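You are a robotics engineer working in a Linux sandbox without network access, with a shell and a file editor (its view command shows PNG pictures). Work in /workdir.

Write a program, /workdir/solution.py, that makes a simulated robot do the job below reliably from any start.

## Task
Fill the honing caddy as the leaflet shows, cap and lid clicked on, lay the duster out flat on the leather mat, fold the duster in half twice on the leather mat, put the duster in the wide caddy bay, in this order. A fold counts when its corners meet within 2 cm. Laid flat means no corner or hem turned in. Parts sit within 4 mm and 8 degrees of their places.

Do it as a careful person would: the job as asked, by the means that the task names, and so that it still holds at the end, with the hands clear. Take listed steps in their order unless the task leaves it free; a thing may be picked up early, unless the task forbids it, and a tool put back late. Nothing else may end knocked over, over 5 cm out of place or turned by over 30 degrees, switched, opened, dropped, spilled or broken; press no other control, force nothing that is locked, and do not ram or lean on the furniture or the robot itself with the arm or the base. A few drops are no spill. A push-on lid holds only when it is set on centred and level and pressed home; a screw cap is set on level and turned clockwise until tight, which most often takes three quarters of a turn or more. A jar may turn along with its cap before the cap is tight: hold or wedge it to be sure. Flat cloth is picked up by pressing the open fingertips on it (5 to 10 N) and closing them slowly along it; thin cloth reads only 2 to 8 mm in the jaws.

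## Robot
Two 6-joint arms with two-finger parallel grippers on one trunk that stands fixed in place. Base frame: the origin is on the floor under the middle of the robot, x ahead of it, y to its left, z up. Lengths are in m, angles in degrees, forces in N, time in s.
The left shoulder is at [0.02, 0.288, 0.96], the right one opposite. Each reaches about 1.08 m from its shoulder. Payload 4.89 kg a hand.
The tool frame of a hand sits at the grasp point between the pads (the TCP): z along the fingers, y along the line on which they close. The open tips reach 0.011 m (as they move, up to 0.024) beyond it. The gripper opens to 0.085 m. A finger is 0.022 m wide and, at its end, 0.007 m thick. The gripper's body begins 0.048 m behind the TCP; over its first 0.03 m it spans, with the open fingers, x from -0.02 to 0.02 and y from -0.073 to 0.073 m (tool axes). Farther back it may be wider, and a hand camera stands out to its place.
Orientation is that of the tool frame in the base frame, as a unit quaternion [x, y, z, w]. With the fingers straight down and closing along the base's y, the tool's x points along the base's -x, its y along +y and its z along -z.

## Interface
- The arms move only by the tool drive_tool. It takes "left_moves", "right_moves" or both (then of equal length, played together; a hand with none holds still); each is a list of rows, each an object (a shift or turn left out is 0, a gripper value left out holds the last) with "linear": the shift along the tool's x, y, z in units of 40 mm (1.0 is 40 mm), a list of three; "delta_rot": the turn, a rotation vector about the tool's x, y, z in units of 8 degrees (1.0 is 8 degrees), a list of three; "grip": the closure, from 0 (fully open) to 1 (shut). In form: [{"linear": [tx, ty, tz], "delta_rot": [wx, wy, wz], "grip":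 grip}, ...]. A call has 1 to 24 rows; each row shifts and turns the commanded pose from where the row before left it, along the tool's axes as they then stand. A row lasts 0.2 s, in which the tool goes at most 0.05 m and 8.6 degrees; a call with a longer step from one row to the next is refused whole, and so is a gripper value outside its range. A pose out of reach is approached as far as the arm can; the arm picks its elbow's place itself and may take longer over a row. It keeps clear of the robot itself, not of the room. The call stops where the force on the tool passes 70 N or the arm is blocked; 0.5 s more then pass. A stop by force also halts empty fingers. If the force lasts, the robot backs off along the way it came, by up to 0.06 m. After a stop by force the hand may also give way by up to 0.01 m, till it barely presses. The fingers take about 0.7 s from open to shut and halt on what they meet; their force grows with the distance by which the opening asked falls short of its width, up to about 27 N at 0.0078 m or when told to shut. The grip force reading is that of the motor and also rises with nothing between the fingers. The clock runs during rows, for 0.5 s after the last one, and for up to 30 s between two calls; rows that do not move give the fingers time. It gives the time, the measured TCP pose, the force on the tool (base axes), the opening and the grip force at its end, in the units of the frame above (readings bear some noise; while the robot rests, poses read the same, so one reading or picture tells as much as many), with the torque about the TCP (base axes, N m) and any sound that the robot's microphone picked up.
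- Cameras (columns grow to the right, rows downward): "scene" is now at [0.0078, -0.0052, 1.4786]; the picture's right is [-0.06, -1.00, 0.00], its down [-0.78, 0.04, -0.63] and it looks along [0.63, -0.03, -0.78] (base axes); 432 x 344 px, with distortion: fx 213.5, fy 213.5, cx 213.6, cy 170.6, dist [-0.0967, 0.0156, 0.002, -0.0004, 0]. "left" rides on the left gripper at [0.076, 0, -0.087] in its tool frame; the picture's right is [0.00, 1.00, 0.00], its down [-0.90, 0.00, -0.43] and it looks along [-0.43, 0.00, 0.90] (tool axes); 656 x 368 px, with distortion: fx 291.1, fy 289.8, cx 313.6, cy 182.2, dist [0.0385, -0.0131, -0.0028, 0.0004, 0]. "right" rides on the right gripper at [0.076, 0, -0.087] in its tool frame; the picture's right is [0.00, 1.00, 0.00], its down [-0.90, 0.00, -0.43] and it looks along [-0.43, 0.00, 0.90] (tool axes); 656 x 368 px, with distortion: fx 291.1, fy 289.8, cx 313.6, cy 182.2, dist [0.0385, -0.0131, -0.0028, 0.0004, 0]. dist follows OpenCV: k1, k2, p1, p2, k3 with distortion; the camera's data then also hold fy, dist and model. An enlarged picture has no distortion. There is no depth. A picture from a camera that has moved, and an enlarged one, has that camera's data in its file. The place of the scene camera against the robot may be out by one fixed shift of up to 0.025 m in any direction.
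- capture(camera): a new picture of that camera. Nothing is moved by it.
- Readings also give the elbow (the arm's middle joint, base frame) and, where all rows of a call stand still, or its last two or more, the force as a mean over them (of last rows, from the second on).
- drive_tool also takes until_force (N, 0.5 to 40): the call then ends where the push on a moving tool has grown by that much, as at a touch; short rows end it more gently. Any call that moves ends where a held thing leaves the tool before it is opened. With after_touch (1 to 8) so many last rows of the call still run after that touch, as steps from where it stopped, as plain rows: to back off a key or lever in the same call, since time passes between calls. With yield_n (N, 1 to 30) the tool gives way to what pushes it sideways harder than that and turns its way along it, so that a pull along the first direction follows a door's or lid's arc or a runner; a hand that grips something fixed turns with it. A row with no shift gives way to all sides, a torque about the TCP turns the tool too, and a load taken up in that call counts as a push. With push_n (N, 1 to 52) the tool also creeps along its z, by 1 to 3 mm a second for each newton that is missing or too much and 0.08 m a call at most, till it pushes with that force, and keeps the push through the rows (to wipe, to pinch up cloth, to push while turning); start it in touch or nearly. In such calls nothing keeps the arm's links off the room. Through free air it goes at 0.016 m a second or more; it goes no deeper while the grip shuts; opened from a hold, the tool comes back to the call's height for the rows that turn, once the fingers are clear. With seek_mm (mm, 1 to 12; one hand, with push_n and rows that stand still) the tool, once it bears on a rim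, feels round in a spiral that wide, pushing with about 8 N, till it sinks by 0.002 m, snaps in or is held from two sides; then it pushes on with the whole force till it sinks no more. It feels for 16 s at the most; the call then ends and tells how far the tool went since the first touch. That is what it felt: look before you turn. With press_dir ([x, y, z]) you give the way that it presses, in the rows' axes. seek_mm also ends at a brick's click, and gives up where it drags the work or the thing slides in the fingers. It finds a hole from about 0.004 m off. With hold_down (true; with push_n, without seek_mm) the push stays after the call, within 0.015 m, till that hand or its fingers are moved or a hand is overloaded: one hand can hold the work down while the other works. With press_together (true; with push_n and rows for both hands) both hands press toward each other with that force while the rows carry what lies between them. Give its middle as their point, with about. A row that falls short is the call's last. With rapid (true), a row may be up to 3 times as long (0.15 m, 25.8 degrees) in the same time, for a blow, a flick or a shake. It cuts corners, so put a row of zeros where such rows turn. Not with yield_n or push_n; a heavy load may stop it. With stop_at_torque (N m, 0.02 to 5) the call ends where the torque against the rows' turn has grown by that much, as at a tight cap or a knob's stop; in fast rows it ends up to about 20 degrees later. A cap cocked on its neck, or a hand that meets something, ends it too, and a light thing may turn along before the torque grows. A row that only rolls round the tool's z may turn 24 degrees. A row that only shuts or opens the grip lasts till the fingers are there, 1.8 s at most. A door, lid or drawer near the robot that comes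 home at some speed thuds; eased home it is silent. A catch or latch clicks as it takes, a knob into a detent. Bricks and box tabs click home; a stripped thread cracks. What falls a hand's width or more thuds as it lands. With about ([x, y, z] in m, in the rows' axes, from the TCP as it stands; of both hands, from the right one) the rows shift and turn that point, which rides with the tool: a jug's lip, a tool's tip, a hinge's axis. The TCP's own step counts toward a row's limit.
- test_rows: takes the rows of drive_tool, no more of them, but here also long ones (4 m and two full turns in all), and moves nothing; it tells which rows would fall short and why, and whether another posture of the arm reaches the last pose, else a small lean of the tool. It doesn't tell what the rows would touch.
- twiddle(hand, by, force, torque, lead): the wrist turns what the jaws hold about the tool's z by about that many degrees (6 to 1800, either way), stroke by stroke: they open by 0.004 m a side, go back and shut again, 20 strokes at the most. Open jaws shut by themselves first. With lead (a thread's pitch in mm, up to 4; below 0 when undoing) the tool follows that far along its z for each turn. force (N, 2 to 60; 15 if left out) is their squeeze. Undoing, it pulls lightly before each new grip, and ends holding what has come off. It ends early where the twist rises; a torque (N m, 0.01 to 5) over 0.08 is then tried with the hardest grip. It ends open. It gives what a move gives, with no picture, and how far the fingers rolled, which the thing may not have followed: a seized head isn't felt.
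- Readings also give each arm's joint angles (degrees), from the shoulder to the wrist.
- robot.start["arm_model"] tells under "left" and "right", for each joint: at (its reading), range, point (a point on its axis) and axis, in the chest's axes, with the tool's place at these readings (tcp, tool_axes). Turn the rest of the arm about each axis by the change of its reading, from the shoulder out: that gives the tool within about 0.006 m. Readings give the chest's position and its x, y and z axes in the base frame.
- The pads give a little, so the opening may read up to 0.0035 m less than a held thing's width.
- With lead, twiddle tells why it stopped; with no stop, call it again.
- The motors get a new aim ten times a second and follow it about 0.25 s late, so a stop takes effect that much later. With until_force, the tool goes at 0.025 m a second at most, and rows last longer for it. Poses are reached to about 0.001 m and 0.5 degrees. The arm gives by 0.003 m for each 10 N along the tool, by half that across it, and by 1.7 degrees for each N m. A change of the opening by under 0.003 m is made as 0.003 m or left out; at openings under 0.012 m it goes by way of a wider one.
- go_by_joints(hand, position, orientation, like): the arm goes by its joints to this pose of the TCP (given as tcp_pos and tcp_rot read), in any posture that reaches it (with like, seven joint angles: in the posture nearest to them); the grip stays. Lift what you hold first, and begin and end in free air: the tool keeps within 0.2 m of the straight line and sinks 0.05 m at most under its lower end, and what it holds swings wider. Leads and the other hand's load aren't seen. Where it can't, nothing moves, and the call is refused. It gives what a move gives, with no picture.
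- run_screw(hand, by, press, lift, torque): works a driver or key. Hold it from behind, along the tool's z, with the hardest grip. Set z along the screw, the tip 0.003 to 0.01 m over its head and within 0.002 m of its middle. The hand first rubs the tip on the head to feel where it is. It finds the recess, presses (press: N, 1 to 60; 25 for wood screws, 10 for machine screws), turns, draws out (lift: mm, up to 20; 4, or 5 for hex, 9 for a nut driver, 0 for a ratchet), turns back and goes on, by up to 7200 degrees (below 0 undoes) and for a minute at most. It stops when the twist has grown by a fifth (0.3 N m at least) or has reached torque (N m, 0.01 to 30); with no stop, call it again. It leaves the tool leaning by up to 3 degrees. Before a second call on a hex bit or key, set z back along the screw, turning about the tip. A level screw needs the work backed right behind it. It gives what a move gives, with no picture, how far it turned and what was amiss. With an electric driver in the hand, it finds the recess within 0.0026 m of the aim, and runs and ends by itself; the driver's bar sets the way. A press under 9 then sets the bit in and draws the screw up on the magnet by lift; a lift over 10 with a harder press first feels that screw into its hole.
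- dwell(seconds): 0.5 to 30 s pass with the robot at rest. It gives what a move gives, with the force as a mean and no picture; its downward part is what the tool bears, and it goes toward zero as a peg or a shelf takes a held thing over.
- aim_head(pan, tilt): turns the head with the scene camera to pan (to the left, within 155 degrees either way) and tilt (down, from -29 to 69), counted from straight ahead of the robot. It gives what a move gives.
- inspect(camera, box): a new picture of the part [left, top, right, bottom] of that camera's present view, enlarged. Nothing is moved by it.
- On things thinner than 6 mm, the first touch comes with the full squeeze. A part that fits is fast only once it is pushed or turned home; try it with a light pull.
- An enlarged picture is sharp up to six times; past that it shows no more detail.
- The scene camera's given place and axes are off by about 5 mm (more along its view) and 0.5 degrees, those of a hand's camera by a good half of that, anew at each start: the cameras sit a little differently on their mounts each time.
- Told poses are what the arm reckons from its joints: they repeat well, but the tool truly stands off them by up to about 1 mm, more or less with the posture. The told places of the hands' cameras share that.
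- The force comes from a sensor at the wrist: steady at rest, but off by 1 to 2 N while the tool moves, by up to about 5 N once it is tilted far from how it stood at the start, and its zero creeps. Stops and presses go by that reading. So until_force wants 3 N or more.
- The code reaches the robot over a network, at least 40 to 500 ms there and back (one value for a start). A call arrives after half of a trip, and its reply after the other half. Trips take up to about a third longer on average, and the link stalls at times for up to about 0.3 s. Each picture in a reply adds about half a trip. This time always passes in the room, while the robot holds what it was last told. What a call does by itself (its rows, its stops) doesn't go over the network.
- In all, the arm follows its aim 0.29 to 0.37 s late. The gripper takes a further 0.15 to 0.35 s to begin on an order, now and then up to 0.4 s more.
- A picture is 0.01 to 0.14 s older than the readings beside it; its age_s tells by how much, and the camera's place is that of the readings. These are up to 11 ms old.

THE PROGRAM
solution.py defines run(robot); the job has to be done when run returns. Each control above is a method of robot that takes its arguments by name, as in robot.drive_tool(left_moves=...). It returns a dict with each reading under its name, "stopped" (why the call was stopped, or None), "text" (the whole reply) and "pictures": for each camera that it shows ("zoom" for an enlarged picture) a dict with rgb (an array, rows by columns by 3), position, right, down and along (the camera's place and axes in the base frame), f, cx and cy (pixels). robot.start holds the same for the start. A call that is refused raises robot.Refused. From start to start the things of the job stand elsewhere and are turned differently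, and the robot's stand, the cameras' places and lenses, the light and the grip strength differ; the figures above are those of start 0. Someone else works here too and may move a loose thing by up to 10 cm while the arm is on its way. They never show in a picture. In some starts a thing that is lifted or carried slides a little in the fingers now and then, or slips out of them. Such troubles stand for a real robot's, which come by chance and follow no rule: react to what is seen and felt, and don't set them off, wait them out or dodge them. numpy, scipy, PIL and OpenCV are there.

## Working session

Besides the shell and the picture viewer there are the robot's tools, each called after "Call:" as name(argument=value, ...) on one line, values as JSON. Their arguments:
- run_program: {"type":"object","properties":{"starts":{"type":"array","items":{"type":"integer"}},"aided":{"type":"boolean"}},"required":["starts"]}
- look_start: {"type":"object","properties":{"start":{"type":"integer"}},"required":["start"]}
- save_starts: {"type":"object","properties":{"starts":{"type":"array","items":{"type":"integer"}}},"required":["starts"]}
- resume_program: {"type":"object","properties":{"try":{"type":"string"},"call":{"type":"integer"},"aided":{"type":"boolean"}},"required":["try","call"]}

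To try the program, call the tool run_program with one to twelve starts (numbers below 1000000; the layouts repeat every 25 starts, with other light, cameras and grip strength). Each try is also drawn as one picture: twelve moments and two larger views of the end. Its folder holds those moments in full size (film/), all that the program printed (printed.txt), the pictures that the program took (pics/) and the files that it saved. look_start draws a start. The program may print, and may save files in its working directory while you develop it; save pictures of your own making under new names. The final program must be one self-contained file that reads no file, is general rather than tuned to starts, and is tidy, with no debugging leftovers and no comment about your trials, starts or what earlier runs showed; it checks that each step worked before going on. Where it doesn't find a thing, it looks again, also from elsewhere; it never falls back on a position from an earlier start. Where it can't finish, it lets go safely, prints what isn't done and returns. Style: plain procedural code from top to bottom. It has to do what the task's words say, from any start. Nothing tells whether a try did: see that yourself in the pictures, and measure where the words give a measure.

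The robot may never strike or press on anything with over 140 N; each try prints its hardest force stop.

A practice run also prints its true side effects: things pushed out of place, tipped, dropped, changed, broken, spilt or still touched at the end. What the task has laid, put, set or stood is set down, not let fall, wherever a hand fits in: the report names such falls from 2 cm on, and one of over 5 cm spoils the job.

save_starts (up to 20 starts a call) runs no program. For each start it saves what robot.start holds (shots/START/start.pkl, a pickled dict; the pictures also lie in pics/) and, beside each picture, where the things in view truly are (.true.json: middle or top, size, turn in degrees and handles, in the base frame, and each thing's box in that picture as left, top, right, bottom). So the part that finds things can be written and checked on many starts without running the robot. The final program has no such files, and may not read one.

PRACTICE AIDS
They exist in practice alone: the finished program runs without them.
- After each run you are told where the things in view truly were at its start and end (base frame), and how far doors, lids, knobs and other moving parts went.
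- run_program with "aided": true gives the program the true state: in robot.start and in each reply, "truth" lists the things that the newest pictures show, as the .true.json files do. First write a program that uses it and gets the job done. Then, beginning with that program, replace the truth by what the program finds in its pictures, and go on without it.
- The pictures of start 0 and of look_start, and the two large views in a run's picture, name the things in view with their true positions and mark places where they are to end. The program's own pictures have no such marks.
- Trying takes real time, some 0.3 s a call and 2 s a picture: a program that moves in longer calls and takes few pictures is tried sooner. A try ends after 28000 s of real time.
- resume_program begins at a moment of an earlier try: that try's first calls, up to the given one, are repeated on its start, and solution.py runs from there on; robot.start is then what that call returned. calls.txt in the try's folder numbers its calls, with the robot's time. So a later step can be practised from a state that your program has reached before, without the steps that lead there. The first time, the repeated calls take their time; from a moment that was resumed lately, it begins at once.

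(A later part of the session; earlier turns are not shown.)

Call:
run_program(starts=[26,27,30,31,35,37], aided=true)

```text
start 26: the program ran to its end; ended at 545 s after 312 calls; force stops 1, the hardest at 95 N; side effects: none; picture: runs/023_start26/film.png
truly, at the start (base frame, m): honing caddy middle [0.847, -0.293, 0.755], turned -45.0 degrees; coarse bench stone middle [0.66, -0.403, 0.761], turned -49.0 degrees; coarse slip stone middle [0.792, -0.518, 0.746], turned -135.0 degrees; medium bench stone middle [0.632, -0.27, 0.761], turned -45.0 degrees; medium slip stone middle [0.725, -0.421, 0.746], turned 0.0 degrees; fine bench stone middle [0.805, -0.439, 0.761], turned -49.0 degrees; fine slip stone middle [0.615, -0.158, 0.746], turned -135.0 degrees; brass wire brush middle [0.934, -0.537, 0.746], turned -150.0 degrees; honing oil bottle middle [1.053, -0.534, 0.79], turned -59.0 degrees; polishing paste pot middle [1.097, -0.364, 0.764], turned -114.0 degrees; nozzle cap middle [0.69, -0.329, 0.754], turned -67.0 degrees; paste pot lid middle [0.484, -0.183, 0.746], turned -130.0 degrees; duster middle [0.447, -0.09, 0.756], its own corners [[0.536, -0.123, 0.743], [0.486, -0.151, 0.741], [0.323, -0.041, 0.741], [0.515, 0.008, 0.744]], 40% lying open; leather mat top [0.686, 0.057, 0.743], turned -45.0 degrees; wide caddy bay top [0.795, -0.241, 0.748], turned -45.0 degrees
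truly, at the end (base frame, m): honing caddy middle [0.847, -0.293, 0.755], turned -45.0 degrees; coarse bench stone middle [0.899, -0.378, 0.769], turned -45.0 degrees; coarse slip stone middle [0.888, -0.311, 0.785], turned -44.0 degrees; medium bench stone middle [0.877, -0.4, 0.769], turned -45.0 degrees; medium slip stone middle [0.915, -0.337, 0.785], turned -45.0 degrees; fine bench stone middle [0.855, -0.422, 0.769], turned -45.0 degrees; fine slip stone middle [0.941, -0.363, 0.785], turned -44.0 degrees; brass wire brush middle [0.968, -0.388, 0.802], turned 46.0 degrees; honing oil bottle middle [1.053, -0.534, 0.79], turned -59.0 degrees; polishing paste pot middle [1.097, -0.364, 0.764], turned -114.0 degrees; nozzle cap middle [0.69, -0.329, 0.754], turned -67.0 degrees; paste pot lid middle [0.501, -0.2, 0.746], turned -166.0 degrees; duster middle [0.512, -0.113, 0.747], its own corners [[0.602, -0.192, 0.741], [0.529, -0.186, 0.741], [0.372, -0.071, 0.741], [0.52, 0.008, 0.745]], 44% lying open; leather mat top [0.686, 0.057, 0.743], turned -45.0 degrees; wide caddy bay top [0.795, -0.241, 0.748], turned -45.0 degrees
caddy False
calls 312 real 849 cpu 82

start 27: the program ran to its end; ended at 503 s after 255 calls; force stops 0; side effects: none; picture: runs/023_start27/film.png
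truly, at the start (base frame, m): honing caddy middle [0.893, -0.218, 0.755], turned 134.0 degrees; coarse bench stone middle [0.785, -0.323, 0.761], turned -52.0 degrees; coarse slip stone middle [0.838, -0.469, 0.746], turned 0.0 degrees; medium bench stone middle [0.552, -0.223, 0.761], turned -42.0 degrees; medium slip stone middle [0.759, -0.384, 0.746], turned 0.0 degrees; fine bench stone middle [0.711, -0.392, 0.761], turned -48.0 degrees; fine slip stone middle [0.647, -0.116, 0.746], turned 45.0 degrees; brass wire brush middle [0.976, -0.434, 0.746], turned -125.0 degrees; honing oil bottle middle [1.073, -0.441, 0.79], turned 107.0 degrees; polishing paste pot middle [1.023, -0.535, 0.764], turned -127.0 degrees; nozzle cap middle [0.58, -0.086, 0.754], turned 7.0 degrees; paste pot lid middle [0.683, -0.234, 0.746], turned -64.0 degrees; duster middle [0.473, -0.036, 0.758], its own corners [[0.577, -0.062, 0.754], [0.516, -0.1, 0.75], [0.368, 0.012, 0.741], [0.538, 0.022, 0.741]], 35% lying open; leather mat top [0.686, 0.127, 0.743], turned -45.0 degrees; wide caddy bay top [0.944, -0.271, 0.748], turned 134.0 degrees
truly, at the end (base frame, m): honing caddy middle [0.893, -0.218, 0.755], turned 134.0 degrees; coarse bench stone middle [0.841, -0.132, 0.769], turned -46.0 degrees; coarse slip stone middle [0.851, -0.2, 0.785], turned 44.0 degrees; medium bench stone middle [0.864, -0.111, 0.769], turned -46.0 degrees; medium slip stone middle [0.824, -0.174, 0.785], turned 45.0 degrees; fine bench stone middle [0.886, -0.089, 0.769], turned -45.0 degrees; fine slip stone middle [0.799, -0.147, 0.785], turned 44.0 degrees; brass wire brush middle [0.774, -0.121, 0.802], turned -45.0 degrees; honing oil bottle middle [0.801, -0.228, 0.798], turned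 160.0 degrees; polishing paste pot middle [0.752, -0.176, 0.772], turned -100.0 degrees; nozzle cap middle [0.801, -0.228, 0.842], turned 79.0 degrees; paste pot lid middle [0.752, -0.176, 0.795], turned -80.0 degrees; duster middle [0.68, 0.12, 0.751], its own corners [[0.688, -0.044, 0.753], [0.573, 0.093, 0.745], [0.678, 0.293, 0.744], [0.813, 0.137, 0.744]], 65% lying open; leather mat top [0.686, 0.127, 0.743], turned -45.0 degrees; wide caddy bay top [0.944, -0.271, 0.748], turned 134.0 degrees
caddy True
calls 255 real 912 cpu 23

start 30: the program ran to its end; ended at 565 s after 337 calls; force stops 0; side effects: none; picture: runs/023_start30/film.png
truly, at the start (base frame, m): honing caddy middle [0.891, -0.177, 0.755], turned -45.0 degrees; coarse bench stone middle [0.6, -0.198, 0.761], turned -45.0 degrees; coarse slip stone middle [0.853, -0.433, 0.746], turned -135.0 degrees; medium bench stone middle [0.735, -0.227, 0.761], turned -35.0 degrees; medium slip stone middle [0.747, -0.297, 0.746], turned -135.0 degrees; fine bench stone middle [0.855, -0.341, 0.761], turned 148.0 degrees; fine slip stone middle [0.667, -0.216, 0.746], turned 0.0 degrees; brass wire brush middle [0.987, -0.439, 0.746], turned -137.0 degrees; honing oil bottle middle [1.122, -0.276, 0.79], turned 79.0 degrees; polishing paste pot middle [1.053, -0.34, 0.764], turned 85.0 degrees; nozzle cap middle [0.64, -0.042, 0.754], turned 143.0 degrees; paste pot lid middle [0.579, -0.082, 0.746], turned 148.0 degrees; duster middle [0.474, 0.017, 0.757], its own corners [[0.582, -0.002, 0.752], [0.532, -0.042, 0.741], [0.353, 0.046, 0.741], [0.514, 0.104, 0.741]], 35% lying open; leather mat top [0.721, 0.162, 0.743], turned -45.0 degrees; wide caddy bay top [0.839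, -0.125, 0.748], turned -45.0 degrees
truly, at the end (base frame, m): honing caddy middle [0.869, -0.194, 0.755], turned -57.0 degrees; coarse bench stone middle [0.902, -0.289, 0.769], turned -57.0 degrees; coarse slip stone middle [0.907, -0.219, 0.785], turned -57.0 degrees; medium bench stone middle [0.877, -0.306, 0.769], turned -57.0 degrees; medium slip stone middle [0.926, -0.25, 0.785], turned -56.0 degrees; fine bench stone middle [0.85, -0.322, 0.769], turned 123.0 degrees; fine slip stone middle [0.947, -0.281, 0.785], turned -57.0 degrees; brass wire brush middle [0.968, -0.312, 0.802], turned 33.0 degrees; honing oil bottle middle [0.96, -0.202, 0.798], turned -165.0 degrees; polishing paste pot middle [1.001, -0.263, 0.772], turned 86.0 degrees; nozzle cap middle [0.96, -0.202, 0.842], turned 118.0 degrees; paste pot lid middle [1.001, -0.263, 0.795], turned -136.0 degrees; duster middle [0.694, 0.166, 0.749], its own corners [[0.681, 0.003, 0.749], [0.559, 0.172, 0.744], [0.716, 0.326, 0.745], [0.795, 0.208, 0.744]], 70% lying open; leather mat top [0.721, 0.162, 0.743], turned -45.0 degrees; wide caddy bay top [0.829, -0.132, 0.748], turned -57.0 degrees
caddy True
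calls 337 real 971 cpu 28

start 31: the program ran to its end; ended at 718 s after 405 calls; force stops 1, the hardest at 70 N; side effects: caddy on the floor; caddy stone on the floor; caddy stick on the floor; caddy stone on the floor; caddy stick on the floor; caddy stone on the floor; picture: runs/023_start31/film.png
truly, at the start (base frame, m): honing caddy middle [0.94, -0.266, 0.755], turned -42.0 degrees; coarse bench stone middle [0.849, -0.389, 0.761], turned -62.0 degrees; coarse slip stone middle [0.885, -0.526, 0.746], turned 0.0 degrees; medium bench stone middle [0.744, -0.276, 0.761], turned -53.0 degrees; medium slip stone middle [0.776, -0.383, 0.746], turned 0.0 degrees; fine bench stone middle [0.935, -0.498, 0.761], turned -47.0 degrees; fine slip stone middle [0.701, -0.308, 0.746], turned 0.0 degrees; brass wire brush middle [0.988, -0.559, 0.746], turned -131.0 degrees; honing oil bottle middle [1.109, -0.476, 0.79], turned -30.0 degrees; polishing paste pot middle [1.033, -0.595, 0.764], turned 10.0 degrees; nozzle cap middle [0.637, -0.275, 0.754], turned 168.0 degrees; paste pot lid middle [0.649, -0.204, 0.746], turned -51.0 degrees; duster middle [0.521, -0.101, 0.753], its own corners [[0.63, -0.142, 0.75], [0.582, -0.171, 0.741], [0.42, -0.059, 0.741], [0.558, 0.022, 0.741]], 46% lying open; leather mat top [0.757, 0.056, 0.743], turned -45.0 degrees; wide caddy bay top [0.885, -0.216, 0.748], turned -42.0 degrees
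truly, at the end (base frame, m): honing caddy middle [0.585, -0.419, 0.059], turned -43.0 degrees; coarse bench stone middle [0.612, -0.538, 0.014], turned -23.0 degrees; coarse slip stone middle [0.545, -0.524, 0.019], turned -169.0 degrees; medium bench stone middle [0.668, -0.474, 0.007], turned -24.0 degrees; medium slip stone middle [0.559, -0.546, 0.006], turned -143.0 degrees; fine bench stone middle [0.758, -0.389, 0.007], turned -35.0 degrees; fine slip stone middle [0.642, -0.604, 0.006], turned 54.0 degrees; brass wire brush middle [0.693, -0.544, 0.053], turned -134.0 degrees; polishing paste pot middle [0.453, -0.746, 0.022], turned -141.0 degrees; nozzle cap middle [0.716, -0.202, 0.754], turned 137.0 degrees; paste pot lid middle [0.467, -0.763, 0.022], turned -141.0 degrees; duster middle [0.717, 0.045, 0.753], its own corners [[0.75, -0.096, 0.744], [0.596, 0.054, 0.744], [0.706, 0.163, 0.744], [0.821, 0.098, 0.745]], 56% lying open; leather mat top [0.757, 0.056, 0.743], turned -45.0 degrees; wide caddy bay top [0.532, -0.369, 0.047], turned -43.0 degrees
caddy False
calls 405 real 1258 cpu 52

start 35: the program ran to its end; ended at 763 s after 477 calls; force stops 0; side effects: none; picture: runs/023_start35/film.png
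truly, at the start (base frame, m): honing caddy middle [0.912, -0.152, 0.755], turned -48.0 degrees; coarse bench stone middle [0.754, -0.349, 0.761], turned 136.0 degrees; coarse slip stone middle [0.862, -0.406, 0.746], turned 0.0 degrees; medium bench stone middle [0.694, -0.152, 0.761], turned -38.0 degrees; medium slip stone middle [0.746, -0.277, 0.746], turned -135.0 degrees; fine bench stone middle [0.85, -0.306, 0.761], turned -54.0 degrees; fine slip stone middle [0.648, -0.177, 0.746], turned -135.0 degrees; brass wire brush middle [0.972, -0.424, 0.746], turned -128.0 degrees; honing oil bottle middle [1.111, -0.344, 0.79], turned -124.0 degrees; polishing paste pot middle [0.997, -0.515, 0.764], turned -168.0 degrees; nozzle cap middle [0.691, -0.227, 0.754], turned 119.0 degrees; paste pot lid middle [0.605, -0.086, 0.746], turned 0.0 degrees; duster middle [0.47, 0.04, 0.755], its own corners [[0.567, -0.025, 0.754], [0.504, -0.042, 0.75], [0.339, 0.075, 0.741], [0.518, 0.16, 0.744]], 47% lying open; leather mat top [0.721, 0.162, 0.743], turned -45.0 degrees; wide caddy bay top [0.863, -0.097, 0.748], turned -48.0 degrees
truly, at the end (base frame, m): honing caddy middle [0.88, -0.175, 0.755], turned -65.0 degrees; coarse bench stone middle [0.9, -0.273, 0.769], turned 115.0 degrees; coarse slip stone middle [0.913, -0.206, 0.785], turned -64.0 degrees; medium bench stone middle [0.872, -0.287, 0.769], turned -65.0 degrees; medium slip stone middle [0.93, -0.239, 0.785], turned 26.0 degrees; fine bench stone middle [0.843, -0.299, 0.769], turned -65.0 degrees; fine slip stone middle [0.945, -0.273, 0.785], turned 26.0 degrees; brass wire brush middle [0.962, -0.305, 0.802], turned 25.0 degrees; honing oil bottle middle [0.97, -0.194, 0.799], turned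 -109.0 degrees; polishing paste pot middle [1.0, -0.261, 0.772], turned -135.0 degrees; nozzle cap middle [0.635, -0.234, 0.754], turned 118.0 degrees; paste pot lid middle [1.0, -0.261, 0.795], turned 51.0 degrees; duster middle [0.701, 0.148, 0.749], its own corners [[0.696, -0.02, 0.744], [0.539, 0.168, 0.744], [0.693, 0.3, 0.748], [0.799, 0.195, 0.744]], 76% lying open; leather mat top [0.721, 0.162, 0.743], turned -45.0 degrees; wide caddy bay top [0.848, -0.109, 0.748], turned -65.0 degrees
caddy False
calls 477 real 1394 cpu 42

start 37: the program ran to its end; ended at 488 s after 239 calls; force stops 0; side effects: none; picture: runs/023_start37/film.png
truly, at the start (base frame, m): honing caddy middle [0.808, -0.246, 0.755], turned -43.0 degrees; coarse bench stone middle [0.536, -0.167, 0.761], turned 134.0 degrees; coarse slip stone middle [0.742, -0.39, 0.746], turned -135.0 degrees; medium bench stone middle [0.614, -0.256, 0.761], turned -42.0 degrees; medium slip stone middle [0.705, -0.419, 0.746], turned 0.0 degrees; fine bench stone middle [0.984, -0.519, 0.761], turned -104.0 degrees; fine slip stone middle [0.589, -0.313, 0.746], turned 0.0 degrees; brass wire brush middle [0.876, -0.518, 0.746], turned -149.0 degrees; honing oil bottle middle [0.932, -0.598, 0.79], turned -168.0 degrees; polishing paste pot middle [1.092, -0.37, 0.764], turned 76.0 degrees; nozzle cap middle [0.552, -0.098, 0.754], turned -91.0 degrees; paste pot lid middle [0.498, -0.204, 0.746], turned -36.0 degrees; duster middle [0.397, -0.06, 0.755], its own corners [[0.501, -0.1, 0.747], [0.452, -0.127, 0.745], [0.266, -0.019, 0.741], [0.458, 0.005, 0.741]], 38% lying open; leather mat top [0.651, 0.092, 0.743], turned -45.0 degrees; wide caddy bay top [0.754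, -0.196, 0.748], turned -43.0 degrees
truly, at the end (base frame, m): honing caddy middle [0.808, -0.246, 0.755], turned -43.0 degrees; coarse bench stone middle [0.863, -0.329, 0.769], turned 138.0 degrees; coarse slip stone middle [0.851, -0.261, 0.785], turned -43.0 degrees; medium bench stone middle [0.842, -0.352, 0.769], turned -42.0 degrees; medium slip stone middle [0.877, -0.287, 0.785], turned -43.0 degrees; fine bench stone middle [0.822, -0.375, 0.769], turned -42.0 degrees; fine slip stone middle [0.905, -0.312, 0.785], turned -43.0 degrees; brass wire brush middle [0.876, -0.518, 0.746], turned -149.0 degrees; polishing paste pot middle [1.092, -0.37, 0.764], turned 76.0 degrees; nozzle cap middle [0.569, -0.094, 0.754], turned -53.0 degrees; paste pot lid middle [0.498, -0.204, 0.746], turned -36.0 degrees; duster middle [0.588, 0.093, 0.755], its own corners [[0.591, -0.047, 0.744], [0.547, 0.052, 0.744], [0.62, 0.235, 0.745], [0.677, 0.115, 0.744]], 36% lying open; leather mat top [0.651, 0.092, 0.743], turned -45.0 degrees; wide caddy bay top [0.754, -0.196, 0.748], turned -43.0 degrees
caddy False
calls 239 real 876 cpu 37
```

```bash
cd /workdir; wc -l src/*.py dev/*.py tools/*; ls runs | tail -12
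```

```text
   181 src/a_kin.py
   138 src/b_move.py
    74 src/c_cam.py
    59 src/d_colour.py
   103 src/e_things.py
   252 src/f_see.py
   121 src/g_survey.py
   148 src/h_plan.py
   265 src/i_parts.py
    94 src/j_cloth_see.py
   129 src/k_cloth.py
    15 src/z_run.py
    26 dev/cloth1.py
    17 dev/cloth2.py
    25 dev/clothlib.py
    37 dev/col1.py
    15 dev/col2.py
    79 dev/hook.py
    62 dev/main1.py
    36 dev/main2.py
    49 dev/meas1.py
    23 dev/meas2.py
    30 dev/meas3.py
    21 dev/survey1.py
    42 dev/survey2.py
    20 dev/t_corner.py
    15 dev/t_kin.py
    28 dev/t_paint.py
    30 dev/t_plan.py
    28 dev/t_reach.py
    16 dev/t_reach2.py
    14 dev/t_seat.py
    36 dev/t_see.py
     4 tools/build.sh
    18 tools/data.py
    11 tools/draw.py
     4 tools/ed.py
    12 tools/layouts.py
     2 tools/lg.sh
    15 tools/mont.py
    12 tools/pic.py
    12 tools/show.py
    16 tools/top.py
  2334 total
019_start10
019_start3
020_start11
020_start3
021_start3
022_start3
023_start26
023_start27
023_start30
023_start31
023_start35
023_start37
```

```bash
cd /workdir; cat src/i_parts.py src/z_run.py
```

```text
# ---------------------------------------------------------------- handling the parts

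def likest(name, T, like):
    """Of the poses that look the same as T, the one nearest to another pose."""
    if SHAPES[name]["round"]:
        return pose(T[:3, 3], tool_axes(T[:3, 2], like[:3, 0]))
    return min((T @ S for S in symmetries(name)), key=lambda same: norm(turn_between(same, like)))


def apart(name, A, B):
    """How far any point of a thing moves between two poses."""
    return float(norm(apply(A, SHAPES[name]["hull"]) - apply(B, SHAPES[name]["hull"])).max())


def lower(job, by, limit, step):
    """Goes straight down till the push has grown to the limit; tells why it stopped early."""
    return drive(job, {"right": [shifted(tcp(job, "right"), -by * UP)]}, step=step, until_force=limit)


def lift(job, hand, by, **options):
    return drive(job, {hand: [shifted(tcp(job, hand), by * UP)]}, **options)


def settle_at(job, goal, step=0.01):
    for _ in range(3):
        stopped = drive(job, {"right": [goal]}, step=step)
        if stopped or (norm(tcp(job, "right")[:3, 3] - goal[:3, 3]) < 0.0006 and norm(turn_between(tcp(job, "right"), goal)) < 0.3):
            break


def holding(job, plan):
    return abs(gap(job, "right") - plan["width"] + 0.0015) < 0.0045


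def take(job, name, plan):
    """Takes a part up and gives its pose in the hand, or None where it isn't where it was or isn't held."""
    known, goal = job["things"][name], plan["from"] @ plan["grasp"]
    if not travel(job, "right", shifted(goal, 0.06 * UP), plan["opening"], rest=2):
        return None
    hull = apply(known, SHAPES[name]["hull"])
    view = look(job, "right", np.vstack([hull + way for way in 0.02 * np.vstack([np.eye(3), -np.eye(3)])]), 1.0)
    found = search(job, [view], name, [known[:3, :3]], [hull[:, 2].min()], hunch=known)
    if found is None or apart(name, likest(name, found, known), known) > 0.012:
        del job["things"][name]
        return None
    job["things"][name] = found = likest(name, found, known)
    goal = found @ inverse(known) @ goal
    drive(job, {"right": [shifted(goal, 0.05 * UP)]})
    drive(job, {"right": [goal]}, step=0.005, until_force=5)
    if abs(tcp(job, "right")[2, 3] - goal[2, 3]) < 0.003:
        grip(job, "right", 0)
    off = inverse(tcp(job, "right")) @ goal
    if not holding(job, plan):
        grip(job, "right", plan["opening"])
    lift(job, "right", 0.05, step=0.015)
    del job["things"][name]
    return pose(off[:3, 3] * [1, 0, 1]) @ inverse(plan["grasp"]) if holding(job, plan) else None


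def held_as_seen(job, view, name, held):
    """The part's pose in the hand, corrected where the picture shows that it has slid."""
    hand = tcp(job, "right")
    _, firm_match, _ = fit(job, [view], name, hand @ held, [0.0003, 0.0003, 0.0003, 0.1, 0.1, 0.1], 0.002, hand[:3, :3])
    slid, slid_match, _ = fit(job, [view], name, hand @ held, [0.003, 0.0001, 0.003, 0.1, 4, 0.1], 0.014, hand[:3, :3])
    return inverse(hand) @ slid if slid_match > firm_match + 0.15 else held


def refresh_caddy(job, view):
    """Refines the place of the caddy; tells whether it is still there."""
    caddy, count = caddy_by_dots(job, view, job["things"]["caddy"], [0.0015, 0.0015, 0.0004, 0, 0, 0.4], 0.005)
    if count < 2:
        _, match, seen = fit(job, [view], "caddy", caddy, [0.001, 0.001, 0, 0, 0, 0.3], 0.004)
        if seen > 0.1 and match < 0.4:
            return False
    move_caddy(job, caddy)
    return True


def insert(job, name, held, seat):
    """Lowers a part into its hole, giving way to the rim; tells whether it got to the floor."""
    goal = seat @ inverse(held)
    settle_at(job, shifted(goal, 0.026 * UP))
    free = force(job, "right")
    for _ in range(4):
        lower(job, tcp(job, "right")[2, 3] - goal[2, 3] + 0.001, 4, 0.0025)
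        push = (force(job, "right") - free) * [1, 1, 0]
        if tcp(job, "right")[2, 3] - goal[2, 3] < 0.004:
            return True
        if norm(push) < 0.7:
            break
        drive(job, {"right": [shifted(tcp(job, "right"), 0.003 * UP + 0.001 * unit(push))]})
    return False


def press_on(job, name, held, seat):
    """Presses a cap or lid home; tells whether it clicked."""
    goal = seat @ inverse(held)
    settle_at(job, shifted(goal, (SHAPES[SEATS[name][0]]["height"] - SEATS[name][1][2] / 1000 + 0.003) * UP))
    job["heard"] = []
    lower(job, tcp(job, "right")[2, 3] - goal[2, 3] + 0.004, 4, 0.002)
    if tcp(job, "right")[2, 3] - goal[2, 3] > 0.008:
        return False
    for push in (24, 10):
        lower(job, 0.014, push, 0.0015)
        if any("snap" in sound or "click" in sound for sound in job["heard"]):
            return True
    return False


def set_down(job, name, held, spot):
    """Lowers a part till it touches; tells whether that was on the bench."""
    goal = spot @ inverse(held)
    drive(job, {"right": [shifted(goal, 0.02 * UP)]}, step=0.01)
    lower(job, 0.028, 3, 0.003)
    return tcp(job, "right")[2, 3] - goal[2, 3] < 0.009


def let_go(job, width):
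    lift(job, "right", 0.0005)
    grip(job, "right", width + LEAVING_ROOM)
    lift(job, "right", 0.06, step=0.015, rest=1)


def bring_over(job, name, held, end):
    load = moved_balls(held, np.pad(SHAPES[name]["hull"], ((0, 0), (0, 1))))
    return travel(job, "right", shifted(end @ inverse(held), 0.038 * UP), load=load, rest=2)


def deliver(job, name, plan, held, to_seat):
    """Puts the held part where the plan says; gives its pose there, or None, and its pose in the hand."""
    place = set_down if not to_seat else insert if SEATS[name][0] == "caddy" else press_on
    end = plan["to"]
    for _ in range(3):
        if not bring_over(job, name, held, end) or not holding(job, plan):
            break
        shown = apply(tcp(job, "right") @ held, SHAPES[name]["hull"])
        view = look(job, "right", np.vstack([shown, apply(job["things"]["caddy"], DOTS)]) if to_seat else shown, 1.25)
        held = held_as_seen(job, view, name, held)
        if to_seat:
            job["things"][name] = tcp(job, "right") @ held
            still_there = refresh_caddy(job, view)
            del job["things"][name]
            if not still_there and not find_caddy(job, [look(job, "right")]):
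                break
            end = likest(name, seat_of(job, name), end)
            if not still_there:
                continue
        if place(job, name, held, end) and holding(job, plan):
            return end, held
        lift(job, "right", 0.012, step=0.006)
    return None, held


def carry(job, name, plan, to_seat):
    """Takes a part to where the plan says, or else back to where it lay; then looks whether it is there."""
    held = take(job, name, plan)
    if held is None:
        return
    end, held = deliver(job, name, plan, held, to_seat)
    if end is None and holding(job, plan):
        end, to_seat = plan["from"], False
        if bring_over(job, name, held, end):
            set_down(job, name, held, end)
        else:
            lower(job, 0.15, 3, 0.005)
    if not holding(job, plan):
        return
    let_go(job, plan["width"])
    shown = apply(end, SHAPES[name]["hull"])
    view = look(job, "right", np.vstack([shown, apply(job["things"]["caddy"], DOTS)]) if to_seat else shown, 1.3)
    _, match, seen = fit(job, [view], name, end, [0.001, 0.001, 0.001, 0.3, 0.3, 1], 0.004)
    if match > 0.5 or seen < 0.2:
        job["things"][name] = end
        if to_seat:
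            job["seated"].append(name)
            refresh_caddy(job, view)


def seat_part(job, name):
    """Finds a part and brings it to its seat, anew after each mishap; tells whether it sits there."""
    slants = [0.2, 0.4, 0.0] * 2
    for _ in range(12):
        if name not in job["things"]:
            if not slants:
                break
            views = survey(job, slant=slants.pop(0))
            find_caddy(job, views)
            find_parts(job, views, [name])
            continue
        plan, to_seat = plan_step(job, name)
        if plan is None:
            break
        carry(job, name, plan, to_seat)
        if name in job["seated"]:
            return True
    return False


def foreseen(job, upto, caddy):
    """The job as it will stand, with the caddy at this pose, when all parts before the named one are seated."""
    later = dict(job, things=dict(job["things"], caddy=caddy))
    for name in itertools.takewhile(lambda name: name != upto, SEATS):
        later["things"][name] = seat_of(later, name)
    return later


def fetch_early(job, name):
    """Brings a far part nearer now if the parts that stand in the caddy later would bar the way to it."""
    if name in job["things"]:
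        later = foreseen(job, "pot", job["things"]["caddy"])
        plan = plan_carry(later, name, takings(later, name, job["things"][name]), seat_of(later, name))
        plan = plan_aside(job, name) if plan is None or plan["cost"] > 8 else None
        if plan:
            carry(job, name, plan, False)


def wells_cost(job, caddy):
    """How hard it will be to get at the pot's well with the caddy at this pose."""
    later = {name: foreseen(job, name, caddy) for name in ("pot", "lid")}
    return max(min(grasp[2] + best_hold(later[name], name, seat_of(later[name], name), grasp, LEAVING_ROOM)[0]
                   for grasp in grasps(name)[:8]) for name in later)


def swing_caddy(job):
    """Where the wells are out of easy reach, draws that end of the caddy a little nearer by a seated stone."""
    caddy, handle = job["things"]["caddy"], "fine bench stone"
    pivot = caddy[:3, 3] - 0.135 * job["bench"][:3, 0]
    for angle in (0, 7, 12, 17):
        swing = nudged(np.eye(4), pivot, np.eye(3), np.array([0, 0, 0, 0, 0, -angle]))
        if wells_cost(job, swing @ caddy) < 4:
            break
    if angle == 0:
        return
    job["things"]["caddy"] = swing @ caddy
    in_the_way = [name for name in SEATS if name in job["things"] and name not in job["seated"] and distances(
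        stack_solids(solids_of("caddy", swing @ caddy)), apply(job["things"][name], SHAPES[name]["hull"])).min() < 0.02]
    heap, job["heap"], job["things"]["caddy"] = job["heap"], job["heap"] + solids_of("caddy", swing @ caddy), caddy
    for name in in_the_way:
        plan = plan_aside(job, name)
        if plan:
            carry(job, name, plan, False)
    job["heap"] = heap
    options = takings(job, handle, job["things"][handle], 0.005)
    if options:
        hold = options[0][2] @ options[0][1][0]
        if travel(job, "right", shifted(hold, 0.03 * UP), 0.019) and not drive(job, {"right": [hold]}, step=0.005, until_force=5):
            grip(job, "right", 0)
            drive(job, {"right": [swing @ hold]}, step=0.005, until_force=30)
            let_go(job, 0.014)
            move_caddy(job, swing @ caddy)
    find_caddy(job, survey(job, [0.45]))


def fill_caddy(job):
    for name in SEATS:
        if name == "fine slip stone":
            for far in sorted(("bottle", "pot"), key=lambda far: norm(job["things"].get(far, np.eye(4))[:3, 3] - ARM_BASE)):
                fetch_early(job, far)
        if name == "pot":
            swing_caddy(job)
        if not seat_part(job, name):
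            return False
    return True


# ---------------------------------------------------------------- the job

def new_job(robot):
    return {"robot": robot, "now": robot.start, "things": {}, "seated": [], "heap": [], "paint": {}, "heard": [],
            "mount error": {camera: np.eye(4) for camera in ("left", "right", "scene")}}


def run(robot):
    job = new_job(robot)
    if not get_to_know(job):
        print("Not done: the caddy and the mat weren't found.")
    elif not fill_caddy(job):
        print("Not done:", ", ".join(name for name in SEATS if name not in job["seated"]))
```

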